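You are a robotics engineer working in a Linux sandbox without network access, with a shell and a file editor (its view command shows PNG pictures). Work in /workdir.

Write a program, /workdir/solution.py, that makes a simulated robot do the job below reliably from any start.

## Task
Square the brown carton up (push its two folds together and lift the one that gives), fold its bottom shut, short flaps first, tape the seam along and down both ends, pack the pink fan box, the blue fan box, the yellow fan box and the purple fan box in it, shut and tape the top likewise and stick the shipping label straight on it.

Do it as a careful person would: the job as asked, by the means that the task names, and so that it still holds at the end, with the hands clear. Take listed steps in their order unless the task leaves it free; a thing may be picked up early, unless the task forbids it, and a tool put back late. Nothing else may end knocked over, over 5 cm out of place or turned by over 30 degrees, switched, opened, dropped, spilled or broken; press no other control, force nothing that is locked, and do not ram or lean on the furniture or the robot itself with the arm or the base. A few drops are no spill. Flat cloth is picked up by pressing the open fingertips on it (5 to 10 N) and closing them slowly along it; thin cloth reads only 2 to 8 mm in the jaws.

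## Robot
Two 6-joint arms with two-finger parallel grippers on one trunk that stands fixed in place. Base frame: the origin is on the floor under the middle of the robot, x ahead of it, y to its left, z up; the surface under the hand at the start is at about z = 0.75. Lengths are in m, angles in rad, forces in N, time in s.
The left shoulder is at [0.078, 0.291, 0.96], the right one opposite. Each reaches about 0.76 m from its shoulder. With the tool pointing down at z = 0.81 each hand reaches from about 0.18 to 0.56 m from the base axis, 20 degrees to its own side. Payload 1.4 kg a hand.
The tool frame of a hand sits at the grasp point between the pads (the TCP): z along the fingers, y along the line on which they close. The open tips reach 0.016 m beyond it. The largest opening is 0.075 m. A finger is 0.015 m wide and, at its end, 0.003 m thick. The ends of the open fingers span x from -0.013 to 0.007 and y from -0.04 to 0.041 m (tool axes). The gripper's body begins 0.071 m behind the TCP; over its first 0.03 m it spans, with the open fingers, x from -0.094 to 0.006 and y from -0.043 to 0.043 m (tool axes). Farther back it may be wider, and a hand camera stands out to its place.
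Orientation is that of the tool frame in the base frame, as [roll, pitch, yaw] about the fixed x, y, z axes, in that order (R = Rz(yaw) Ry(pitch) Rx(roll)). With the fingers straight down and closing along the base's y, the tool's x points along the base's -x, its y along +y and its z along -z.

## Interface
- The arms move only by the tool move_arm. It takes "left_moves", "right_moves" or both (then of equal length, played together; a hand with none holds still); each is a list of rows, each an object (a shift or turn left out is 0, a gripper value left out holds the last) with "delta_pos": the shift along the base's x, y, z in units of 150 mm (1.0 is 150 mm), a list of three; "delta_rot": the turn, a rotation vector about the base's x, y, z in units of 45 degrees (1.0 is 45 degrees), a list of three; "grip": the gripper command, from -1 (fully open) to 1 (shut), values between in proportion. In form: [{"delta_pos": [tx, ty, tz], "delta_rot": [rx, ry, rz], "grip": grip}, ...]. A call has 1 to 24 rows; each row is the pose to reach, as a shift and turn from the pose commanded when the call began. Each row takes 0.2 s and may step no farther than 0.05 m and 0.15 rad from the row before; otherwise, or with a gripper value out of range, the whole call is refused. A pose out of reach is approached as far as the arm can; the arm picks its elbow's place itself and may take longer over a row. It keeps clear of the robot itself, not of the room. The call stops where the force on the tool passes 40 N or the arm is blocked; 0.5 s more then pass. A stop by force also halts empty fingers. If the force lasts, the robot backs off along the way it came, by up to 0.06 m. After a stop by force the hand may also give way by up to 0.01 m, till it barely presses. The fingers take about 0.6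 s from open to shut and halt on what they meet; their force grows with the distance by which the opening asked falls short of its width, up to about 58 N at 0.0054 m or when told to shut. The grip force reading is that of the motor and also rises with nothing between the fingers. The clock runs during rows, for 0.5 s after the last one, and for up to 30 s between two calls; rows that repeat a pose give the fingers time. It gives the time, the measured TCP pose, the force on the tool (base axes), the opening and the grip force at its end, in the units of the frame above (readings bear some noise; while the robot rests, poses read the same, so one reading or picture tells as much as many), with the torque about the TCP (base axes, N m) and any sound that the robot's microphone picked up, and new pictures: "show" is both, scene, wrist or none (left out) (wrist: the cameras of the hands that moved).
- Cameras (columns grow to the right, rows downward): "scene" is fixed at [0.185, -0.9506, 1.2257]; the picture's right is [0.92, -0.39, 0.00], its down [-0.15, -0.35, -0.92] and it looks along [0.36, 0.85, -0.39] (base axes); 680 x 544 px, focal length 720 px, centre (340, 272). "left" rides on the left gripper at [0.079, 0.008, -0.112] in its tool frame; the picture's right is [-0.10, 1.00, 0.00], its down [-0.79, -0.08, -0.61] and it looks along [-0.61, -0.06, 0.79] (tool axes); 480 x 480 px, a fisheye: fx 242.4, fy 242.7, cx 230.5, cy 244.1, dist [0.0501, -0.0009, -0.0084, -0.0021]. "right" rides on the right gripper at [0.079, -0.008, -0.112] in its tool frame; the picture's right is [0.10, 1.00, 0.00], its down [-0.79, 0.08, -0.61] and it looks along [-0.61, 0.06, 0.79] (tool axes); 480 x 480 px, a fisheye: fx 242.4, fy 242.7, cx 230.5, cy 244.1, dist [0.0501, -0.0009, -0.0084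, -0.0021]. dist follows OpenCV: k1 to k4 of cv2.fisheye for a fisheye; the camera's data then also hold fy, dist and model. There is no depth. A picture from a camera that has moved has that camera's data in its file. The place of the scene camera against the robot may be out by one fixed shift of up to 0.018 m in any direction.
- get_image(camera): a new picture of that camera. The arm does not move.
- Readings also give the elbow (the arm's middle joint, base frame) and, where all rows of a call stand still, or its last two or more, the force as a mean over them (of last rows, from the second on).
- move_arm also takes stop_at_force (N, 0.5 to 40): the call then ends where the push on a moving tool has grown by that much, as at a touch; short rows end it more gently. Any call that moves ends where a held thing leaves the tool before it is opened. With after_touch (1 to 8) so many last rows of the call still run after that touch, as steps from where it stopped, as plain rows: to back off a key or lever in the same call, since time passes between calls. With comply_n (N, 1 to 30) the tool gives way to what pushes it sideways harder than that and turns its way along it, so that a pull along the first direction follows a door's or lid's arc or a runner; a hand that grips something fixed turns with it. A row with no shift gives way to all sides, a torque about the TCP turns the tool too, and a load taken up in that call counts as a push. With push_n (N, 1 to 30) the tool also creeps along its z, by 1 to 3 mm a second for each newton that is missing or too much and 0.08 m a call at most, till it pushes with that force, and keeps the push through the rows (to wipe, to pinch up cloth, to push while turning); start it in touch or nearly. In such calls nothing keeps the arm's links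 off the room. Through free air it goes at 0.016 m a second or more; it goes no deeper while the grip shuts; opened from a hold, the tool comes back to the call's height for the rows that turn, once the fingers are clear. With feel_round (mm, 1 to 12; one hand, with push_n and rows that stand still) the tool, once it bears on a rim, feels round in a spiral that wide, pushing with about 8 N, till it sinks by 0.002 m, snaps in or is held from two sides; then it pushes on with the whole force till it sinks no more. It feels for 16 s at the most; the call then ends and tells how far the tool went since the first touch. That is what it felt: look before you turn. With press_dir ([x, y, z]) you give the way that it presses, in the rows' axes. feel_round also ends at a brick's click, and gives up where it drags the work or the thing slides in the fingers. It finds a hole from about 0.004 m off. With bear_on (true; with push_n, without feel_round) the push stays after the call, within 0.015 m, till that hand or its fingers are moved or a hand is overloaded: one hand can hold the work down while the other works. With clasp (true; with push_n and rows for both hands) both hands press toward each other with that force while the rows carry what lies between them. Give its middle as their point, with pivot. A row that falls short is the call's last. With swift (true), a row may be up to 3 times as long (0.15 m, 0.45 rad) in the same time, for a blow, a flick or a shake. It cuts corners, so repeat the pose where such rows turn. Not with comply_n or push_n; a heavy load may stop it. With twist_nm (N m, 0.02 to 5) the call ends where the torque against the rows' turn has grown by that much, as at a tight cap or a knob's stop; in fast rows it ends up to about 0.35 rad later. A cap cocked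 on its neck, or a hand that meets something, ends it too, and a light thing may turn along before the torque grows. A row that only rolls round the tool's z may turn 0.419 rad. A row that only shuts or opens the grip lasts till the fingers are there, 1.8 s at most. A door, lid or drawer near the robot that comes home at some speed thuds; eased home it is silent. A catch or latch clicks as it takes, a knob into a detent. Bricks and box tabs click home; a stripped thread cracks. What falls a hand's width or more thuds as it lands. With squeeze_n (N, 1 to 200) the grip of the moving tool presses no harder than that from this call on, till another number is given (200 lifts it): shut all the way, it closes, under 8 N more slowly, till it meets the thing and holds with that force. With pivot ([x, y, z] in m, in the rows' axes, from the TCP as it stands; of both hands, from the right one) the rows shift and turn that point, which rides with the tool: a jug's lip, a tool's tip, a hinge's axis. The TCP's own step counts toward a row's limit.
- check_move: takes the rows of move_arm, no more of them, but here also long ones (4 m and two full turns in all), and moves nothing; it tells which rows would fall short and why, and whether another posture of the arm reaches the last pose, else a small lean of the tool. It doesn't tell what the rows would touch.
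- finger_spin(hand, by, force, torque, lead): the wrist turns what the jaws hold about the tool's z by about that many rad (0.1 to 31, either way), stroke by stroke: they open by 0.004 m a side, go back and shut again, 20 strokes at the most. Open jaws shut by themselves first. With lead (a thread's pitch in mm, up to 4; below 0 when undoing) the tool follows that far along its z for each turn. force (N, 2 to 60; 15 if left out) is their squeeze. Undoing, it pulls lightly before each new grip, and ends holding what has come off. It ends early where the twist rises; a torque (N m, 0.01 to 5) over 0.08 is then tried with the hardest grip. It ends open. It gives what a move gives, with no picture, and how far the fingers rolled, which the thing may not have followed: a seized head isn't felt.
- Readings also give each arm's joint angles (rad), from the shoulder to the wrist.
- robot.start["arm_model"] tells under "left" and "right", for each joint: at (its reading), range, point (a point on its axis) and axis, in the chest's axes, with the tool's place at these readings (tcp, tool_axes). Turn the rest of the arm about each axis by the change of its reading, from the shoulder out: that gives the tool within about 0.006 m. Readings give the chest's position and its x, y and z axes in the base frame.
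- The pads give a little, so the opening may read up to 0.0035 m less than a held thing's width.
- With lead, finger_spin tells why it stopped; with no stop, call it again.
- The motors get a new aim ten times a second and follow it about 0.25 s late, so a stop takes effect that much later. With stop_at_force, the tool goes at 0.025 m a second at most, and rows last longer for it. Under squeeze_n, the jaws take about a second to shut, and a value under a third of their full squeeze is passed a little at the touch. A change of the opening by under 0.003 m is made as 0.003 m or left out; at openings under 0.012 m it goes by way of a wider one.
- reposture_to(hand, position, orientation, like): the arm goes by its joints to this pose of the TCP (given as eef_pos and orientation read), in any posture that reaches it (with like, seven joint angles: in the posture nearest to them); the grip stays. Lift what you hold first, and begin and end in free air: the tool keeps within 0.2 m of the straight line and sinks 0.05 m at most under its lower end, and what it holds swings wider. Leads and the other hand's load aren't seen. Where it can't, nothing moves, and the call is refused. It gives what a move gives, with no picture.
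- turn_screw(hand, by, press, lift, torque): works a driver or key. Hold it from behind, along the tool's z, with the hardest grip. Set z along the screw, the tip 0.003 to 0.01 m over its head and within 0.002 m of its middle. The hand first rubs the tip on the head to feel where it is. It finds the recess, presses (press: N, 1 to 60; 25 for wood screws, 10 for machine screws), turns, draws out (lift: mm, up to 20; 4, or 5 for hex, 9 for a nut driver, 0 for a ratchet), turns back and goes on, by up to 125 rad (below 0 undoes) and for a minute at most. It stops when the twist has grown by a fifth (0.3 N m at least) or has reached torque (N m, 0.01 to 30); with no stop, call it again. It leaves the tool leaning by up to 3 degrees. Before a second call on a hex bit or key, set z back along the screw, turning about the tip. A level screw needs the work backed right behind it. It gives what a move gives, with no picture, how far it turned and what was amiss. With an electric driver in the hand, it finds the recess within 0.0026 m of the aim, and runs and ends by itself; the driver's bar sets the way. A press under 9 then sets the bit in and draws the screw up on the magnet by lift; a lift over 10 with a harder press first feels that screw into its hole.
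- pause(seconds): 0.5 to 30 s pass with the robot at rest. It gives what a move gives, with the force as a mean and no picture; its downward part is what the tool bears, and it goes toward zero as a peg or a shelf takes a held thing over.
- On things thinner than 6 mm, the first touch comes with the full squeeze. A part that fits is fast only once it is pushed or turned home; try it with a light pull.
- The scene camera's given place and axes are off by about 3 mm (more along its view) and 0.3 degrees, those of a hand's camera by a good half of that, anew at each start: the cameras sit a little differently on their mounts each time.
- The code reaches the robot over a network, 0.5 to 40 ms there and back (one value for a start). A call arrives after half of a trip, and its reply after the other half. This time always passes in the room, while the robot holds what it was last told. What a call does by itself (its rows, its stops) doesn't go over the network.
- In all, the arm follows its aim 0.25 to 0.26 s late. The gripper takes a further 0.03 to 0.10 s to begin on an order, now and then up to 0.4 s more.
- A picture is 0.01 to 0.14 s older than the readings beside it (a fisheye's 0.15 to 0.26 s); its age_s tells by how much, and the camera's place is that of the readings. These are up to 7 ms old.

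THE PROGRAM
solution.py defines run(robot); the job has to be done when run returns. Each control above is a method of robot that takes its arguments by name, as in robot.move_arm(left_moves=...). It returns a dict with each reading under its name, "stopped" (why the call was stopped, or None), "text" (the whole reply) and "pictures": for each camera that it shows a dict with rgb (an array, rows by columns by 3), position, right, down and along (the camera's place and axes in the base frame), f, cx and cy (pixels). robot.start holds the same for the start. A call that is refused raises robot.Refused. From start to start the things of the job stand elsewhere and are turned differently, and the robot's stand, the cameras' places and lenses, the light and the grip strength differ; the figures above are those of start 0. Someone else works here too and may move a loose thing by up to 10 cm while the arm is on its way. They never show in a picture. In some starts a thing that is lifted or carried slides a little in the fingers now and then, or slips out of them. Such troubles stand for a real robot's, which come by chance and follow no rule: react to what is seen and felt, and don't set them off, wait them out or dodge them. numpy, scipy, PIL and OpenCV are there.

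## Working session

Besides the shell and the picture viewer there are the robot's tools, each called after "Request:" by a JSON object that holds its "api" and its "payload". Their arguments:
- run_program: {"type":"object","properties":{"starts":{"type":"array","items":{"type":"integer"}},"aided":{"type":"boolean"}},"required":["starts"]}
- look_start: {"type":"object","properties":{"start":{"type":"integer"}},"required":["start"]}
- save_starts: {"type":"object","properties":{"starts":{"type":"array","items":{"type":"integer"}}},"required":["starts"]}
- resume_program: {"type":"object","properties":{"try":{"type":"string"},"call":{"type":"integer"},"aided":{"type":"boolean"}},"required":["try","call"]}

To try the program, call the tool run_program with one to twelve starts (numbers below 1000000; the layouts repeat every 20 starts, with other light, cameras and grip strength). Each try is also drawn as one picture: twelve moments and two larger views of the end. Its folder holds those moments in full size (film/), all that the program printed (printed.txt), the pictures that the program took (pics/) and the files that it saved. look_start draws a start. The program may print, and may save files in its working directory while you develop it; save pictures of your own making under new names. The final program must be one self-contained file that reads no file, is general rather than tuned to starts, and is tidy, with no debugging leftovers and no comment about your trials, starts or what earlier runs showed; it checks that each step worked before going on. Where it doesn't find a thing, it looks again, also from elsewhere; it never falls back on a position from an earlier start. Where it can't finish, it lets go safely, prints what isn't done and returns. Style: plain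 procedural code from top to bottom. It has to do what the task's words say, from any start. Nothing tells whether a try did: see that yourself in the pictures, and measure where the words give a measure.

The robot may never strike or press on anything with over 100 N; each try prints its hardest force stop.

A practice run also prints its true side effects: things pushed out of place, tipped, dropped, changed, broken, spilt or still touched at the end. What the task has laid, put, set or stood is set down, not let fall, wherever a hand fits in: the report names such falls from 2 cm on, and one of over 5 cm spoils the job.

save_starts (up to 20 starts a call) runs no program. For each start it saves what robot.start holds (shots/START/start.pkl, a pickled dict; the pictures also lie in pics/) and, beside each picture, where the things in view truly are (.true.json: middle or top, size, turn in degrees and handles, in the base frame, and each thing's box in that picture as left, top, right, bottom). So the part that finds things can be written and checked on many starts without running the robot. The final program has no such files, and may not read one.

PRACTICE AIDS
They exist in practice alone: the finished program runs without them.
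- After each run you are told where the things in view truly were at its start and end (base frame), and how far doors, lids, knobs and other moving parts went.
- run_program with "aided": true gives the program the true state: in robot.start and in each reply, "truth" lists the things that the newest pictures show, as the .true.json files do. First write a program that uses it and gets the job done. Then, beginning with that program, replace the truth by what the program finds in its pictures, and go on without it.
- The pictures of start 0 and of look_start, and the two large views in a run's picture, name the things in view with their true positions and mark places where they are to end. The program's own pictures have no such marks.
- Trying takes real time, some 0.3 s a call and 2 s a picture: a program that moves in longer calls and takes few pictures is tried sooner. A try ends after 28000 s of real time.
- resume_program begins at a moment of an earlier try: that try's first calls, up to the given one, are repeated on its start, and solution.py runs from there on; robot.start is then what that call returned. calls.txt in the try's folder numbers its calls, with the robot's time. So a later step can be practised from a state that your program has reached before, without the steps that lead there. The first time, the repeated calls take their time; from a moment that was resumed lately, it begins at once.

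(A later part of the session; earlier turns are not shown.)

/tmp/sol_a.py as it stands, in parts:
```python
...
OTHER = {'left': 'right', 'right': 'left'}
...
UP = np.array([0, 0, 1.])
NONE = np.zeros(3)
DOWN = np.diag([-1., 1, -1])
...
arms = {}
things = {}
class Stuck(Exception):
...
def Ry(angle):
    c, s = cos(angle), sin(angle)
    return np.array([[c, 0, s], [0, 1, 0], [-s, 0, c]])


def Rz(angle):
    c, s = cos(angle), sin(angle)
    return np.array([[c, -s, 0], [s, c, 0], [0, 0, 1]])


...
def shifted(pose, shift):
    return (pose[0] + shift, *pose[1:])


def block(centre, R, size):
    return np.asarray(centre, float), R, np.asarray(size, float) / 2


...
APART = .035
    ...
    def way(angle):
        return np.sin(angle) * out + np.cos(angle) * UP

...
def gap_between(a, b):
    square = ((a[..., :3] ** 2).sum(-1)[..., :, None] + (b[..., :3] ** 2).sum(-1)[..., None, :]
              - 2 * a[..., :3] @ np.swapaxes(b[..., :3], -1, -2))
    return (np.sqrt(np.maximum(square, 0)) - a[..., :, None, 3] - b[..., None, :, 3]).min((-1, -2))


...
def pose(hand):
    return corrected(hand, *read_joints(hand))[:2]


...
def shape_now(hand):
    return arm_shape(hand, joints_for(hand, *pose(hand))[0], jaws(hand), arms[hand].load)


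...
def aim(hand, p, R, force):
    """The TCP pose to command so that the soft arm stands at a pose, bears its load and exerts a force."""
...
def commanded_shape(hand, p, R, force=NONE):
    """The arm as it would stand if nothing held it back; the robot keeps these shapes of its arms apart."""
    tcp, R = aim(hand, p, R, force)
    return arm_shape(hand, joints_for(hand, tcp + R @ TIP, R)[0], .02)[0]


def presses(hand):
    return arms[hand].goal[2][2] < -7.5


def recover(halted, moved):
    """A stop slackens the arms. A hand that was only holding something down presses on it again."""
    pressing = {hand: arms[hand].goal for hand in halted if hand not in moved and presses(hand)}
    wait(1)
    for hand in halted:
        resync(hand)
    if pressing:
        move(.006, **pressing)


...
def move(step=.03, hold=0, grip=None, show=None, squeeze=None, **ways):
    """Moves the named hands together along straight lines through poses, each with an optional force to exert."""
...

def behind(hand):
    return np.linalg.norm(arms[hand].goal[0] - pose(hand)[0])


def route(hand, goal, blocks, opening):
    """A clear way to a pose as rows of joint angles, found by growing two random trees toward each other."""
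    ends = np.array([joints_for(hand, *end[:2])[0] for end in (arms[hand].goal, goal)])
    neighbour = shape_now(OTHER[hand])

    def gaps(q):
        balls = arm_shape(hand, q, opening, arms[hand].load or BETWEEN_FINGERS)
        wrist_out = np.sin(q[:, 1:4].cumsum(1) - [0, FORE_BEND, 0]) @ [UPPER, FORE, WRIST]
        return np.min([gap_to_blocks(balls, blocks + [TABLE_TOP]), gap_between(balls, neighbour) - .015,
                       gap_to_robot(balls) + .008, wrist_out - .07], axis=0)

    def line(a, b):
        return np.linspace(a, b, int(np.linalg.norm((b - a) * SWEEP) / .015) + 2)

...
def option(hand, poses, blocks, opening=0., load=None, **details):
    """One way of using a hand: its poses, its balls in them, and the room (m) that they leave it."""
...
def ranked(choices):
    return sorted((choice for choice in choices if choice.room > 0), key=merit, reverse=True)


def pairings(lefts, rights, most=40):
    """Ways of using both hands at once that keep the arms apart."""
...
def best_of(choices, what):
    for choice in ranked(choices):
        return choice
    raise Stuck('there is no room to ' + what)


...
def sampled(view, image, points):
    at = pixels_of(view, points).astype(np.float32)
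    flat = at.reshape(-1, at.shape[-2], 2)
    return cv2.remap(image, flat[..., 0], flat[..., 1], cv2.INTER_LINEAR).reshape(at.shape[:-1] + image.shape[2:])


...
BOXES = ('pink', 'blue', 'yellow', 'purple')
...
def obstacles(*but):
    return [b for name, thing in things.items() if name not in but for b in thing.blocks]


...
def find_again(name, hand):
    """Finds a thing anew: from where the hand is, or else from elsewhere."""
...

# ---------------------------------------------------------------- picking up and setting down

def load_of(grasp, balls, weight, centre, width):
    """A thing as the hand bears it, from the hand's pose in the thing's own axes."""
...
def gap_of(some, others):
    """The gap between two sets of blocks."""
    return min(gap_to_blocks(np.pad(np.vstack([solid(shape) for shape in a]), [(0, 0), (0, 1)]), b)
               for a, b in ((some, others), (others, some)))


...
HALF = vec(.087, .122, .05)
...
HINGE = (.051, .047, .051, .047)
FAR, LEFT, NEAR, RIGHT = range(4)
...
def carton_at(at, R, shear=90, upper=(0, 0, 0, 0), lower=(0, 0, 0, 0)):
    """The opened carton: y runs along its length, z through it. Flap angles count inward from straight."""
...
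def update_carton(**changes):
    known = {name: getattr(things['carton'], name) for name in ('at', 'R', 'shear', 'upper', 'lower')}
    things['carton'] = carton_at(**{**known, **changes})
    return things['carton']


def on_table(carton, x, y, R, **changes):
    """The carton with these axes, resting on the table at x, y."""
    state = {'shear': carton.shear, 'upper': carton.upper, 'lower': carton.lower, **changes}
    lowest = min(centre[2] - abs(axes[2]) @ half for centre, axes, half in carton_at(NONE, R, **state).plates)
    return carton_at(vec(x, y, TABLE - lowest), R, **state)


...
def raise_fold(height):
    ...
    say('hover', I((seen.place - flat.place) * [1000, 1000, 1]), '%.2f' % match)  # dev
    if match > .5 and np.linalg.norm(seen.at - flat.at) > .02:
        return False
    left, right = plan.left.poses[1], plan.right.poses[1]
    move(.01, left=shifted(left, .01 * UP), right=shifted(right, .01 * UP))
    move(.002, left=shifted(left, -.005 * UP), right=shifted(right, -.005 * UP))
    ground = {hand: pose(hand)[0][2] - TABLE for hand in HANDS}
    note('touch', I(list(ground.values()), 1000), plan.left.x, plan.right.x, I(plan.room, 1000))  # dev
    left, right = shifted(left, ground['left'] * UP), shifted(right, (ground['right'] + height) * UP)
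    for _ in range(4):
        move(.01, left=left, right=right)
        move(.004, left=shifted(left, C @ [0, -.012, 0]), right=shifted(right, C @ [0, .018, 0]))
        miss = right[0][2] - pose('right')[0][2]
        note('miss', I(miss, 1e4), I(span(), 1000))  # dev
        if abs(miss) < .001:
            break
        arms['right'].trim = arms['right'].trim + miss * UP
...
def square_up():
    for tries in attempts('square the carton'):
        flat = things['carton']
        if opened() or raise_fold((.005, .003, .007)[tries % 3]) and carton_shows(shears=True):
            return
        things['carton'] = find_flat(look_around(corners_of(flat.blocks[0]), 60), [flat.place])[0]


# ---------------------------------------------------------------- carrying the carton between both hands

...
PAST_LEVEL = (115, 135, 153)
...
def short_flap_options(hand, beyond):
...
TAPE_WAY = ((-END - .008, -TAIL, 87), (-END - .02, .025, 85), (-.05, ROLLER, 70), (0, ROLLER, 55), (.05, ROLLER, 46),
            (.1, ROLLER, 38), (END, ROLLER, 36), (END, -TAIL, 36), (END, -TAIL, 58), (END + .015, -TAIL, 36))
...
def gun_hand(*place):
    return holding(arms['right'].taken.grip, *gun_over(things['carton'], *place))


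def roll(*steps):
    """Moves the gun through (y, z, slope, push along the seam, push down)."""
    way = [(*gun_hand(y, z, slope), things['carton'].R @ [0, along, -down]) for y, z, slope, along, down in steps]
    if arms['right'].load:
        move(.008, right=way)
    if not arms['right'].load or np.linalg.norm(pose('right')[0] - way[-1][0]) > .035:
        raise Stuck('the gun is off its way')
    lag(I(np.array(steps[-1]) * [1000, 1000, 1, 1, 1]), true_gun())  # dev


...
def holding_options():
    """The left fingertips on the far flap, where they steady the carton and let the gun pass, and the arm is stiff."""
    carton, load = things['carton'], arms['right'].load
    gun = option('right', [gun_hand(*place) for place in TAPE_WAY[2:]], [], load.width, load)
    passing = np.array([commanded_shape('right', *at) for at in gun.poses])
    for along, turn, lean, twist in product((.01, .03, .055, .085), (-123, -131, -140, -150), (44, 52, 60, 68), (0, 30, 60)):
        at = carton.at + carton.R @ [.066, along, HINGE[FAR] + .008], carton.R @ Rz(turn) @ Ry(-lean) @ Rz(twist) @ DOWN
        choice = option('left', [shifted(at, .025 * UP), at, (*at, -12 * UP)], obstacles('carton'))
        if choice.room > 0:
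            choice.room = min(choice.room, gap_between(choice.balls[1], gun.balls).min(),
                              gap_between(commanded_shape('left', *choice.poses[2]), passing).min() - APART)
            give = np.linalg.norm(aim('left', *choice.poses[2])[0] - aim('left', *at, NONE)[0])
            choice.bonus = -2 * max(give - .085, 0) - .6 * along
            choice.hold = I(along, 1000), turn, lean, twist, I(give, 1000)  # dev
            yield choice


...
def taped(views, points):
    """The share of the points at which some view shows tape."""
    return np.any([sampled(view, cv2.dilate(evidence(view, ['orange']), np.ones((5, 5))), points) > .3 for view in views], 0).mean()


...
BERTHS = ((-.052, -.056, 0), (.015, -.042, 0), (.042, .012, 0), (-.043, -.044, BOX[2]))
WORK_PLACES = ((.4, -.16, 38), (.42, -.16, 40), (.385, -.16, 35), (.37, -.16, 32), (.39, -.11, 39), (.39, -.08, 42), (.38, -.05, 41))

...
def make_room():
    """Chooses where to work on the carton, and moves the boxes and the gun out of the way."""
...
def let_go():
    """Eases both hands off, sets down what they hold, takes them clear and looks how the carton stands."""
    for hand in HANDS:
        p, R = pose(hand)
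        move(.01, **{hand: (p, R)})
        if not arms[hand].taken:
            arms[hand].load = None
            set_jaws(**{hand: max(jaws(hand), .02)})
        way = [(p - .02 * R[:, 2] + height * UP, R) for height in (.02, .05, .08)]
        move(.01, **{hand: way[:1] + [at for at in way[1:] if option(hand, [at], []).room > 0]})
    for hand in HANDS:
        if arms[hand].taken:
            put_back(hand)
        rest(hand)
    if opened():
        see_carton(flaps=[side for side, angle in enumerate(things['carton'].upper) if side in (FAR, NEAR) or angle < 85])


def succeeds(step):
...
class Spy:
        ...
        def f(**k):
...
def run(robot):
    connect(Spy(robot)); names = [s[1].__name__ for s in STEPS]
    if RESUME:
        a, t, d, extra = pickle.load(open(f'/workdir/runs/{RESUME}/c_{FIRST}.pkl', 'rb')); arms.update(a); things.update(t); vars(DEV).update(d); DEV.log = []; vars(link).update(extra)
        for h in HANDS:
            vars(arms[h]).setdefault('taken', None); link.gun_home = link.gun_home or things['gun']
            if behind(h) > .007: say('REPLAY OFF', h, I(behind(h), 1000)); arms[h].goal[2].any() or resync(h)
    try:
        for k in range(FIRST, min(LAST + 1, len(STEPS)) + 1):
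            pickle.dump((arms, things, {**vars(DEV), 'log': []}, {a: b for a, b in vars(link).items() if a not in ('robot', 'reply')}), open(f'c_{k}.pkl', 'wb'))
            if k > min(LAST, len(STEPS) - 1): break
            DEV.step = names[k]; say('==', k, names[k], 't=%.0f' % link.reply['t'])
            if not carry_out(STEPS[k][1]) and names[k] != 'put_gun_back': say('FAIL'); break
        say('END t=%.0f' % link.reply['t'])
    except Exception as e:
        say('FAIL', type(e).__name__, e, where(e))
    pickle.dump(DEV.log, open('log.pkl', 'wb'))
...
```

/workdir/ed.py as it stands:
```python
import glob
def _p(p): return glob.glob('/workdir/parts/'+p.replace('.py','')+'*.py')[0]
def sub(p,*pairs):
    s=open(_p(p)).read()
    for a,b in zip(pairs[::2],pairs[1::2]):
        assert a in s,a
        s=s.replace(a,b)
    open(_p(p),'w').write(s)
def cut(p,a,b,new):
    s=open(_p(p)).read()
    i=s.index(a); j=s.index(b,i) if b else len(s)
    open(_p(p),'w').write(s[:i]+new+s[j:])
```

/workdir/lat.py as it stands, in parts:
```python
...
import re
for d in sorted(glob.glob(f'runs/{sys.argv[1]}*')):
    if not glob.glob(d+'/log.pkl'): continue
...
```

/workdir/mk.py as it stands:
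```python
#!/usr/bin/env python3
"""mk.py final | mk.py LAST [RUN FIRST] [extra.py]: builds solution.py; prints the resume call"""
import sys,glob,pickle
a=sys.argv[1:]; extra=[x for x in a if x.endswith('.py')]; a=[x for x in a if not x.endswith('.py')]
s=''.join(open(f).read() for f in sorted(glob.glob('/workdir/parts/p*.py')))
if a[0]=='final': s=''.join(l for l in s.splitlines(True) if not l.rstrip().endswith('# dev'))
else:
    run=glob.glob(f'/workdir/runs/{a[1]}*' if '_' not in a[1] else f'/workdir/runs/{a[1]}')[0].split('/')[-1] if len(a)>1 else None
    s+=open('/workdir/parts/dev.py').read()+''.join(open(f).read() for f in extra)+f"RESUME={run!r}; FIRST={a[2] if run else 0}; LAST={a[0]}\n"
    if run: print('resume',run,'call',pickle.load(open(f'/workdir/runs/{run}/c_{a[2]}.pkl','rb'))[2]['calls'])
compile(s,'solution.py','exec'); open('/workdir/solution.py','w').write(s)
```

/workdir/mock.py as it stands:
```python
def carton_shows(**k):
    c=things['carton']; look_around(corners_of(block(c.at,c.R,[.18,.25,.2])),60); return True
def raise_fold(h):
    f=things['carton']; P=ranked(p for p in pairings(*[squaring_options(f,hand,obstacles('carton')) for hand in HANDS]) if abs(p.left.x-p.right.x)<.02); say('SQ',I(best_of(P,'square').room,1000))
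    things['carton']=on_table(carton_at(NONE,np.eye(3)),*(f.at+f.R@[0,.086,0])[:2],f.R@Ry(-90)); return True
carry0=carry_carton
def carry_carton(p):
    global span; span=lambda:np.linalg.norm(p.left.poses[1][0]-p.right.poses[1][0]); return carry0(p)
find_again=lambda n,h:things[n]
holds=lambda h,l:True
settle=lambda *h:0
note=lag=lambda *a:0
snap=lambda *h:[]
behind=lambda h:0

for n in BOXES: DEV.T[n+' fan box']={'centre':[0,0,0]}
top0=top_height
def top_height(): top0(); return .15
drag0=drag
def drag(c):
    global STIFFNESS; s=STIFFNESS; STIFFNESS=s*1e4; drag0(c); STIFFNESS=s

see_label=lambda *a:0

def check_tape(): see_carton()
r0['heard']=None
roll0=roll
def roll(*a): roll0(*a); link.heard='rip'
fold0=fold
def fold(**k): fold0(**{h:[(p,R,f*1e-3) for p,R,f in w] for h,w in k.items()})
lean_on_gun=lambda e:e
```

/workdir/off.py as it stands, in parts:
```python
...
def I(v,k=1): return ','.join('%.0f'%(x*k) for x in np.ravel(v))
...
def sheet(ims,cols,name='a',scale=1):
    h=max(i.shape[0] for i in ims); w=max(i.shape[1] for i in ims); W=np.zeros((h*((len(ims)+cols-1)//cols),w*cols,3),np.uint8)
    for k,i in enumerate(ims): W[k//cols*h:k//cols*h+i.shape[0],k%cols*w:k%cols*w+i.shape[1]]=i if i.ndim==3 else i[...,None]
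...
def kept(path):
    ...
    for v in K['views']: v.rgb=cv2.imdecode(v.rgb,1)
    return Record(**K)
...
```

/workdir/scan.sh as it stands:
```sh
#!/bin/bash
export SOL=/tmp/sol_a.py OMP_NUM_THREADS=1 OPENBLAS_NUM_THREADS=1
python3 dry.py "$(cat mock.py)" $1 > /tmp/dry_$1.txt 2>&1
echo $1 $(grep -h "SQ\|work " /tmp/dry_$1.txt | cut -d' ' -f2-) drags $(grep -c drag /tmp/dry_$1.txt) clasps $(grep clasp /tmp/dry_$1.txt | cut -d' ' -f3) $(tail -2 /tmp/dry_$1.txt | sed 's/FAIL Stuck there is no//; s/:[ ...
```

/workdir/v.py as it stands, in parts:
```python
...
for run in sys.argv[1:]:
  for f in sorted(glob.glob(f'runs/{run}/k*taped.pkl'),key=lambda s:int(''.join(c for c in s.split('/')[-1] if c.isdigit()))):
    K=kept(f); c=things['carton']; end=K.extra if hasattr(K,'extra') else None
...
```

```bash
cd /workdir; python3 - <<'E'
import sys; sys.path.insert(0,'/workdir')
from ed import *
sub('p1_arm',"""def recover(halted, moved):""",'''def room_taken(hand):
    """The balls that the other arm has to keep clear of."""
    if presses(hand):
        return np.vstack([shape_now(hand)[0], commanded_shape(hand, *arms[hand].goal) + [0, 0, 0, .015]])
    return shape_now(hand)[0]


def recover(halted, moved):''',"neighbour = shape_now(OTHER[hand])","neighbour = room_taken(OTHER[hand])")
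sub('p3_see',"shape_now(OTHER[hand])","room_taken(OTHER[hand])")
sub('p8_tape',"""    if arms['right'].load:
        move(.008, right=way)
    if not arms['right'].load or np.linalg.norm(pose('right')[0] - way[-1][0]) > .035:""","""    if arms['right'].load:
        move(.008, right=way)
    if not arms['right'].load or behind('right', way[-1]) > .035:""")
sub('p1_arm',"""def behind(hand):
    return np.linalg.norm(arms[hand].goal[0] - pose(hand)[0])""","""def behind(hand, goal=None):
    return np.linalg.norm((goal or arms[hand].goal)[0] - pose(hand)[0])""")
sub('p5_carton',"""    left, right = shifted(left, ground['left'] * UP)""","""    if max(ground.values()) > .011:
        move(.01, left=plan.left.poses[0], right=plan.right.poses[0])
        return False
    left, right = shifted(left, ground['left'] * UP)""",
"""60), [flat.place])[0]
""","""60), [flat.place])[0]
        find_loose_things()
        make_room()
""")
sub('p4_things',"""

# ---------------------------------------------------------------- picking up""",'''

def find_loose_things():
    for name in BOXES + ('gun',):
        if name in things:
            find_again(name, 'left' if things[name].at[1] > 0 else 'right')


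# ---------------------------------------------------------------- picking up''')
sub('pz_run',"takes them clear and looks how the carton stands.","takes them clear and looks how things stand.","""or angle < 85])
""","""or angle < 85])
    find_loose_things()
""")
E
sed -i 's/behind=lambda h:0/behind=lambda *h:0/' mock.py;  ./mk.py 14; cp solution.py /tmp/sol_a.py; (echo 1 3 | xargs -P2 -n1 ./scan.sh); grep -h "hold\|TROUB" /tmp/dry_1.txt /tmp/dry_3.txt
```

```text
3 work 38,-5,41 12,90,48,-44,-29 SQ 7 drags 0 clasps 9 28 18 9 9 #477 END t=1064
1 work 37,-16,32 -16,6,116,70,21 SQ 11 drags 0 clasps 32 30 12 10 12 15 10 #469 END t=1058
#151 hold ('10', -140, 68, 60, '82') 20
#405 hold ('10', -131, 68, 60, '84') 24
#164 hold ('30', -150, 68, 60, '61') 2
#404 hold ('85', -123, 68, 60, '57') 2
```

```bash
cd /workdir; cat > e5.py <<'E'
from off import *
K=kept(glob.glob('runs/069_start123/k0673*')[0]); fixed=things['label'].blocks+things['leaflet'].blocks
def holding_options():
    carton, load = things['carton'], arms['right'].load
    gun = option('right', [gun_hand(*place) for place in TAPE_WAY[2:]], [], load.width, load)
    passing = np.array([commanded_shape('right', *at) for at in gun.poses])
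    for along, turn, lean, twist in product((-.05,-.02,.01, .045, .085), (-123, -135, -147,-160), (44, 56, 68), (0, 30, 60)):
        at = carton.at + carton.R @ [.066, along, HINGE[FAR] + .008], carton.R @ Rz(turn) @ Ry(-lean) @ Rz(twist) @ DOWN
        choice = option('left', [shifted(at, .025 * UP), at, (*at, -12 * UP)], obstacles('carton'))
        if choice.room > 0:
            choice.room = min(choice.room, gap_between(choice.balls[1], gun.balls).min(),
                              gap_between(commanded_shape('left', *choice.poses[2]), passing).min() - APART)
            give = np.linalg.norm(aim('left', *choice.poses[2])[0] - aim('left', *at, NONE)[0])
            choice.bonus = -2 * max(give - .085, 0) - .3 * max(along,0)
            choice.hold = int(along*1000), turn, lean, twist
            yield choice
for x,y in ((.39,-.08),(.38,-.05),(.39,-.05),(.4,-.04),(.37,-.07),(.35,-.12)):
  for top in (0,1):
    o=[]
    for yaw in (32,36,40,44,48,52):
        things['carton']=on_table(carton_at(NONE,np.eye(3),upper=[90]*4,lower=[90*top]*4),x,y,Rz(yaw))
        h=ranked(holding_options()); o.append('%d:%s'%(yaw,'%d(%s)'%(h[0].room*1000,I(h[0].hold[:3])) if h else '-'))
    print(x,y,top,*o)
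E
python3 e5.py
```

```text
0.39 -0.08 0 32:6(85,-123,68) 36:17(85,-123,68) 40:11(10,-147,68) 44:29(10,-147,68) 48:35(-50,-147,68) 52:35(-50,-147,68)
0.39 -0.08 1 32:4(85,-123,68) 36:4(45,-123,68) 40:13(10,-123,68) 44:29(-20,-135,68) 48:32(-50,-135,44) 52:33(-50,-135,44)
0.38 -0.05 0 32:- 36:- 40:8(85,-123,68) 44:11(-20,-147,68) 48:30(-20,-147,68) 52:30(-50,-123,44)
0.38 -0.05 1 32:- 36:- 40:4(85,-123,68) 44:12(10,-135,68) 48:30(-20,-135,68) 52:33(-50,-135,44)
0.39 -0.05 0 32:- 36:- 40:9(85,-123,68) 44:11(10,-147,68) 48:27(-20,-147,68) 52:34(-50,-135,56)
0.39 -0.05 1 32:- 36:- 40:7(85,-123,68) 44:11(10,-123,68) 48:28(-20,-135,68) 52:33(-50,-135,44)
0.4 -0.04 0 32:- 36:- 40:2(85,-123,68) 44:5(10,-147,68) 48:19(-20,-147,68) 52:32(-50,-135,68)
0.4 -0.04 1 32:- 36:- 40:1(85,-123,68) 44:1(10,-123,68) 48:23(10,-135,68) 52:33(-50,-135,56)
0.37 -0.07 0 32:- 36:8(85,-123,68) 40:9(10,-147,68) 44:25(-20,-147,68) 48:34(-50,-135,56) 52:33(-50,-135,44)
0.37 -0.07 1 32:- 36:7(85,-123,68) 40:9(10,-123,68) 44:29(10,-135,68) 48:33(-50,-135,44) 52:33(-50,-135,44)
0.35 -0.12 0 32:7(10,-147,68) 36:24(10,-123,68) 40:30(-20,-135,56) 44:35(-50,-147,68) 48:33(-50,-147,56) 52:33(-50,-135,44)
0.35 -0.12 1 32:8(10,-123,68) 36:29(10,-123,68) 40:35(-50,-147,68) 44:33(-50,-135,44) 48:32(-50,-147,44) 52:32(-50,-147,44)
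```

```bash
cd /workdir; cat > e6.py <<'E'
exec(open('e5.py').read().split('for x,y in')[0])
def safe(f):
    try: return int(f().room*1000)
    except Stuck: return -1
for x,y in ((.38,-.05),(.37,-.06),(.36,-.06),(.36,-.04)):
    o=[]
    for yaw in (44,48,52,56):
        r=[]
        for top in (0,1):
            c=things['carton']=on_table(carton_at(NONE,np.eye(3),upper=[90]*4,lower=[90*top]*4),x,y,Rz(yaw))
            r.append(safe(lambda:best_of(holding_options(),'')))
            u=[90]*4; u[FAR]=0; u[NEAR]=-57*top; update_carton(upper=u); r.append(safe(long_flap_plan))
            u=[0]*4; u[NEAR]=-57*top; update_carton(upper=u); r.append(safe(lambda:best_of(pairings(short_flap_options('left', PAST_LEVEL), short_flap_options('right', () if top else PAST_LEVEL)), '')))
        gun = block(c.at - .14 * c.R[:, 1], c.R, [.04, .05, .2])
        o.append('%d: g%s %s |'%(yaw,I(gap_of([gun],fixed),1000),I(r)))
    print(x,y,*o)
E
python3 e6.py
```

```text
0.38 -0.05 44: g25 11,30,7,12,33,32 | 48: g24 30,32,7,30,33,29 | 52: g26 30,32,7,33,33,32 | 56: g33 33,31,6,33,30,32 |
0.37 -0.06 44: g23 19,32,7,22,33,32 | 48: g25 34,32,7,30,33,29 | 52: g24 33,32,7,33,33,32 | 56: g25 33,27,7,33,32,32 |
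0.36 -0.06 44: g29 22,31,7,24,39,32 | 48: g30 32,32,7,31,33,31 | 52: g32 33,32,7,33,33,32 | 56: g31 33,27,7,32,32,32 |
0.36 -0.04 44: g46 11,33,7,5,37,32 | 48: g45 29,32,7,26,33,32 | 52: g45 33,32,7,33,33,32 | 56: g48 33,32,7,32,33,32 |
```

```bash
cd /workdir; python3 - <<'E'
import sys; sys.path.insert(0,'/workdir')
from ed import *
sub('p9_pack',"(.39, -.08, 42), (.38, -.05, 41))","(.39, -.08, 44), (.37, -.05, 49))")
sub('p8_tape',"product((.01, .03, .055, .085), (-123,","product((-.02, .01, .03, .055, .085), (-123,","- .6 * along","- .6 * max(along, 0)")
E
./mk.py 14; cp solution.py /tmp/sol_a.py; (echo 3 2 | xargs -P2 -n1 ./scan.sh); grep -h "hold\|TROUB\|turn\|clasp\|fold \|prop " /tmp/dry_3.txt | cut -c1-100
```

```text
3 work 37,-5,49 12,90,71,-40,-29 SQ 7 drags 0 clasps 9 18 13 10 #468 END t=1043
2 work 37,-16,32 -20,55,182,237,77 SQ 11 drags 1 clasps 21 30 12 11 13 28 #483 END t=1076
#85 turn 20 (0, 0)
#85 clasp 9 ((255, 34, 0), '0,0,0') ((30, -40, -45), '0,0,0') 0.075
#96 turn 50.0 (0, 0)
#96 clasp 18 ((180, 34, 0), '0,0,20') ((60, -55, -90), '0,0,20') 0.075
#108 fold left (0.042, (28, 16), (8, 0), -115) 18
#109 fold right (-0.042, (10, 5), (25, 0), 115) 8
#125 fold left (0.02, (25, 8), (-30, -36), -90) 43
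#126 fold right (0.03, (42, 42), (-15, -15), 150) 44
#164 hold ('-20', -123, 68, 0, '85') 30
#191 turn 50 (0, 0)
#191 clasp 13 ((-60, -40, 0), '0,0,20') ((210, 34, 0), '0,0,20') 0.002
#203 turn 50 (0, 0)
#203 clasp 10 ((-60, -40, 45), '0,35,0') ((300, 34, 0), '0,35,0') 0.002
#217 fold left (0.02, -45) 95
#218 fold right (-0.02, (0, 0), (0, 0), 120) 17
#341 prop (25, 12, 150) 31
#341 fold left (0.042, (28, 16), (8, 0), -90) 29
#342 fold right (-0.042, (20, 5), (25, 0), 115) 30
#357 fold left (0.02, (25, 8), (-30, -36), -90) 82
#368 fold right (0.01, (30, 42), (-30, -30), 150) 44
#397 hold ('-20', -123, 44, 30, '81') 31
```

```bash
cd /workdir; ./mk.py 7 069_start120 7
```

```text
resume 069_start120 call 226
```

Request:
{"api": "resume_program", "payload": {"try": "069_start120", "call": 226, "aided": true}}

```text
start 120: the program ran to its end; ended at 609 s after 75 calls; force stops 0; side effects: none; picture: runs/071_start120/film.png
truly, at the start (base frame, m): brown carton middle [0.32, -0.072, 0.752], turned -89.0 degrees; pink fan box middle [0.319, 0.108, 0.77], turned -3.0 degrees; brown carton inside top [0.275, -0.072, 0.838], turned -89.0 degrees; blue fan box middle [0.286, 0.208, 0.77], turned -5.0 degrees; yellow fan box middle [0.575, 0.018, 0.77], turned 71.0 degrees; purple fan box middle [0.529, 0.16, 0.77], turned 161.0 degrees; shipping label middle [0.677, -0.366, 0.825], turned -119.0 degrees; brown carton back wall middle [0.321, -0.242, 0.762], turned to 178.0 degrees (shut 90.0, open 0.0); brown carton back top flap middle [0.415, -0.241, 0.762], turned to 0.0 degrees (shut 90.0, open 0.0); brown carton right wall middle [0.322, -0.277, 0.755], turned to 2.0 degrees (shut 90.0, open 0.0); brown carton right top flap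 middle [0.412, -0.276, 0.755], turned to -0.0 degrees (shut 90.0, open 0.0); brown carton back bottom flap middle [0.227, -0.243, 0.762], turned to 0.0 degrees (shut 90.0, open 0.0); brown carton right bottom flap middle [0.232, -0.278, 0.755], turned to -0.0 degrees (shut 90.0, open 0.0); brown carton front top flap middle [0.413, -0.071, 0.752], turned to 0.0 degrees (shut 90.0, open 0.0); brown carton left wall middle [0.319, -0.037, 0.759], turned to 2.0 degrees (shut 90.0, open 0.0); brown carton left top flap middle [0.409, -0.036, 0.759], turned to 0.0 degrees (shut 90.0, open 0.0)
truly, at the end (base frame, m): brown carton middle [0.333, -0.21, 0.886], turned -51.0 degrees; pink fan box middle [0.399, 0.16, 0.77], turned 90.0 degrees; brown carton inside top [0.4, -0.155, 0.931], turned -51.0 degrees; blue fan box middle [0.286, 0.208, 0.77], turned -5.0 degrees; yellow fan box middle [0.575, 0.018, 0.77], turned 71.0 degrees; purple fan box middle [0.529, 0.16, 0.77], turned 161.0 degrees; shipping label middle [0.677, -0.366, 0.825], turned -119.0 degrees; brown carton left bottom flap middle [0.351, -0.097, 0.932], turned to 91.5 degrees (shut 90.0, open 0.0); brown carton left wall middle [0.325, -0.063, 0.886], turned to 87.7 degrees (shut 90.0, open 0.0); brown carton back bottom flap middle [0.438, -0.132, 0.937], turned to 90.4 degrees (shut 90.0, open 0.0); brown carton right wall middle [0.479, -0.252, 0.886], turned to 87.7 degrees (shut 90.0, open 0.0); brown carton right bottom flap middle [0.453, -0.218, 0.928], turned to 96.9 degrees (shut 90.0, open 0.0); brown carton front bottom flap middle [0.366, -0.182, 0.937], turned to 90.3 degrees (shut 90.0, open 0.0); brown carton back wall middle [0.472, -0.105, 0.886], turned to 92.3 degrees (shut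 90.0, open 0.0); brown carton left top flap middle [0.326, -0.063, 0.797], turned to 0.5 degrees (shut 90.0, open 0.0); brown carton right top flap middle [0.479, -0.252, 0.797], turned to -0.0 degrees (shut 90.0, open 0.0)
truly, parts that move: brown carton back wall turns from 90 (shut) to 0 (open) degrees: 178 at the start, 45 to 178 on the way, 92.3 at the end; brown carton back top flap turns from 90 (shut) to 0 (open) degrees: 0 at the start, -0.6 to 2 on the way, -0.2 at the end; brown carton right wall turns from 90 (shut) to 0 (open) degrees: 2 at the start, 2 to 135 on the way, 87.7 at the end; brown carton right top flap turns from 90 (shut) to 0 (open) degrees: -0 at the start, -0 to -0 on the way, -0 at the end; brown carton back bottom flap turns from 90 (shut) to 0 (open) degrees: 0 at the start, -2.5 to 90.4 on the way, 90.4 at the end; brown carton right bottom flap turns from 90 (shut) to 0 (open) degrees: -0 at the start, -0 to 159.5 on the way, 96.9 at the end; brown carton front top flap turns from 90 (shut) to 0 (open) degrees: 0 at the start, -1.4 to 1.2 on the way, 0.8 at the end; brown carton left wall turns from 90 (shut) to 0 (open) degrees: 2 at the start, 2 to 135 on the way, 87.7 at the end
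```

```bash
cd /workdir; cut -c1-170 runs/071_start120/dev.txt | sed -E 's/ (bb|fb|lb)(9[0-9]|89)//g; s/ up180//; s/ lw88//; s/ rb[0-9]*//' | head -60
```

```text
#226 REPLAY OFF left 12
#226 == 7 seal t=453
#234 seen 397,-166,887 y38 s88 90,90,90,90 0.98 C 403,-156,886 y39/0  F 2,1,16 -0,1,-1
#239 again gun 1 0.86 -3,-3,1
#242 pick gun -0,-1,1 0,0,0 40
#250 lean 14 13,1,1 0.99 h-2,-4,-8
#251 -145,-52,87,0,0 h-1,-4,-9 d6,-3,4 d-1,-3,-0 C 402,-158,886 y39/0  F 0,0,16 1,-1,-3
#252 -136,-52,87,0,0 h-1,-3,-8 d9,-3,3 d1,-4,-6 C 402,-158,886 y39/0  F 1,1,15 2,-0,-4
#253 -136,-52,87,6,0 h-2,-3,-8 d9,-3,4 d-0,-1,-7 C 402,-158,886 y39/0  F 1,2,17 3,-5,-4
#254 heard rip
#254 -136,-12,87,6,-0 h-2,-4,-8 d7,-3,4 d-1,-1,-7 C 402,-158,886 y39/0  F 0,-0,17 4,-5,-5
#256 -112,12,70,0,3 h-2,-5,-7 d9,-3,3 d-1,-3,-3 C 402,-158,886 y39/0  F 2,2,16 -0,-2,0
#257 heard rip
#257 -102,12,73,0,9 h-2,-3,-7 d8,-3,3 d1,-5,-4 C 402,-158,886 y39/0  F 1,0,15 -2,1,3
#257 hold ('10', -140, 68, 60, '86') 34
#258 off d-0,-4,-4 d0,-7,-4 C 402,-158,886 y39/0  F 1,-3,1 0,0,3
#263 heard rip, rip, rip
#264 heard rip, rip
#264 116,12,38,0,7 h-2,-3,-3 d-3,-2,-0 d-1,-8,-6 C 402,-158,886 y39/0  F -0,-1,13 1,-0,3
#265 140,-20,36,0,0 h-2,-3,-3 d-1,-1,-0 d1,-3,-1 C 402,-158,886 y39/0  F -0,0,13 0,-0,-3
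#266 136,-20,36,0,0 h-4,-4,-2 d-3,-1,-0 d1,-1,-3 C 402,-158,886 y39/0  F -1,-0,13 -1,-1,-3
#267 heard rip
#267 136,-20,36,-6,0 h-3,-2,-2 d-3,-2,-1 d1,-1,-3 C 402,-158,886 y39/0  F 1,-2,12 -3,5,-5
#268 heard rip
#268 136,-52,36,-6,2 h-3,-2,-2 d-3,-2,-1 d-0,-1,-4 C 402,-158,886 y39/0  F -0,-1,12 -2,2,-3
#269 136,-52,45,-4,1 h-3,-3,-3 d-3,-1,-1 d0,-1,-6 C 402,-158,886 y39/0  F -1,-0,12 -2,3,-5
#270 heard snap
#270 137,-52,55,-4,1 h-3,-3,-3 d-3,-1,-1 d1,1,-5 C 402,-158,886 y39/0  F -1,0,11 -2,4,-6
#271 140,-52,62,-4,1 h-2,-4,-3 d-2,-1,-1 d2,1,1 C 402,-158,886 y39/0  F -0,0,11 -3,4,-4
#272 152,-52,36,0,0 h-2,-2,-3 d-2,-1,-1 d-0,-3,-4 C 402,-158,886 y39/0  F -1,0,12 1,1,-4
#274 free d-2,-0,-7 d1,1,-5 C 402,-158,886 y39/0  F -1,0,-0 0,1,-6
#281 down gun 227,-670,31 -2,-1,5 -1,-0,-4
#285 again gun 1 0.86 0,-2,1
#293 seen 395,-167,887 y38 s88 90,90,90,90 0.86 C 402,-158,886 y39/0  F -1,-0,-0 1,-0,-0
#294 tape seam 100
#296 tape left 100
#298 tape right 12
#301 tape right 100
#301 END t=609
```

```bash
cd /workdir; rm -f pics/a.png; cat > ends.py <<'E'
from off import *
ims=[]
for run in sorted(glob.glob(f'runs/{sys.argv[1]}*')):
  F=sorted(glob.glob(f'{run}/k*taped.pkl')); N=[len(pickle.load(open(f,'rb'))['views']) for f in F]+[0]
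  for k,f in enumerate(F):
    if N[k+1]>N[k]: continue
    K=kept(f); c=things['carton']; side=np.sign((K.extra[0]-c.at)@c.R[:,1]); v=K.views[-1]
    g=np.stack(np.meshgrid(np.arange(-.05,.05,.001),[side*(HALF[1]+.001)],HINGE[FAR]-np.arange(-.02,.11,.001),indexing='ij'),-1)[:,0].transpose(1,0,2)
    im=sampled(v,v.rgb,c.at+g@c.R.T).astype(np.uint8).copy()
    for d in (20,40,60,80): cv2.line(im,(0,d),(12,d),(0,0,255))
    cv2.putText(im,run[-3:]+('L' if side>0 else 'R')+f.split('/')[-1][1:5],(2,125),0,.35,(255,255,255)); ims.append(im)
sheet(ims,min(12,len(ims)))
E
python3 ends.py 071; ./mk.py 14
```

```text
(no output)
```

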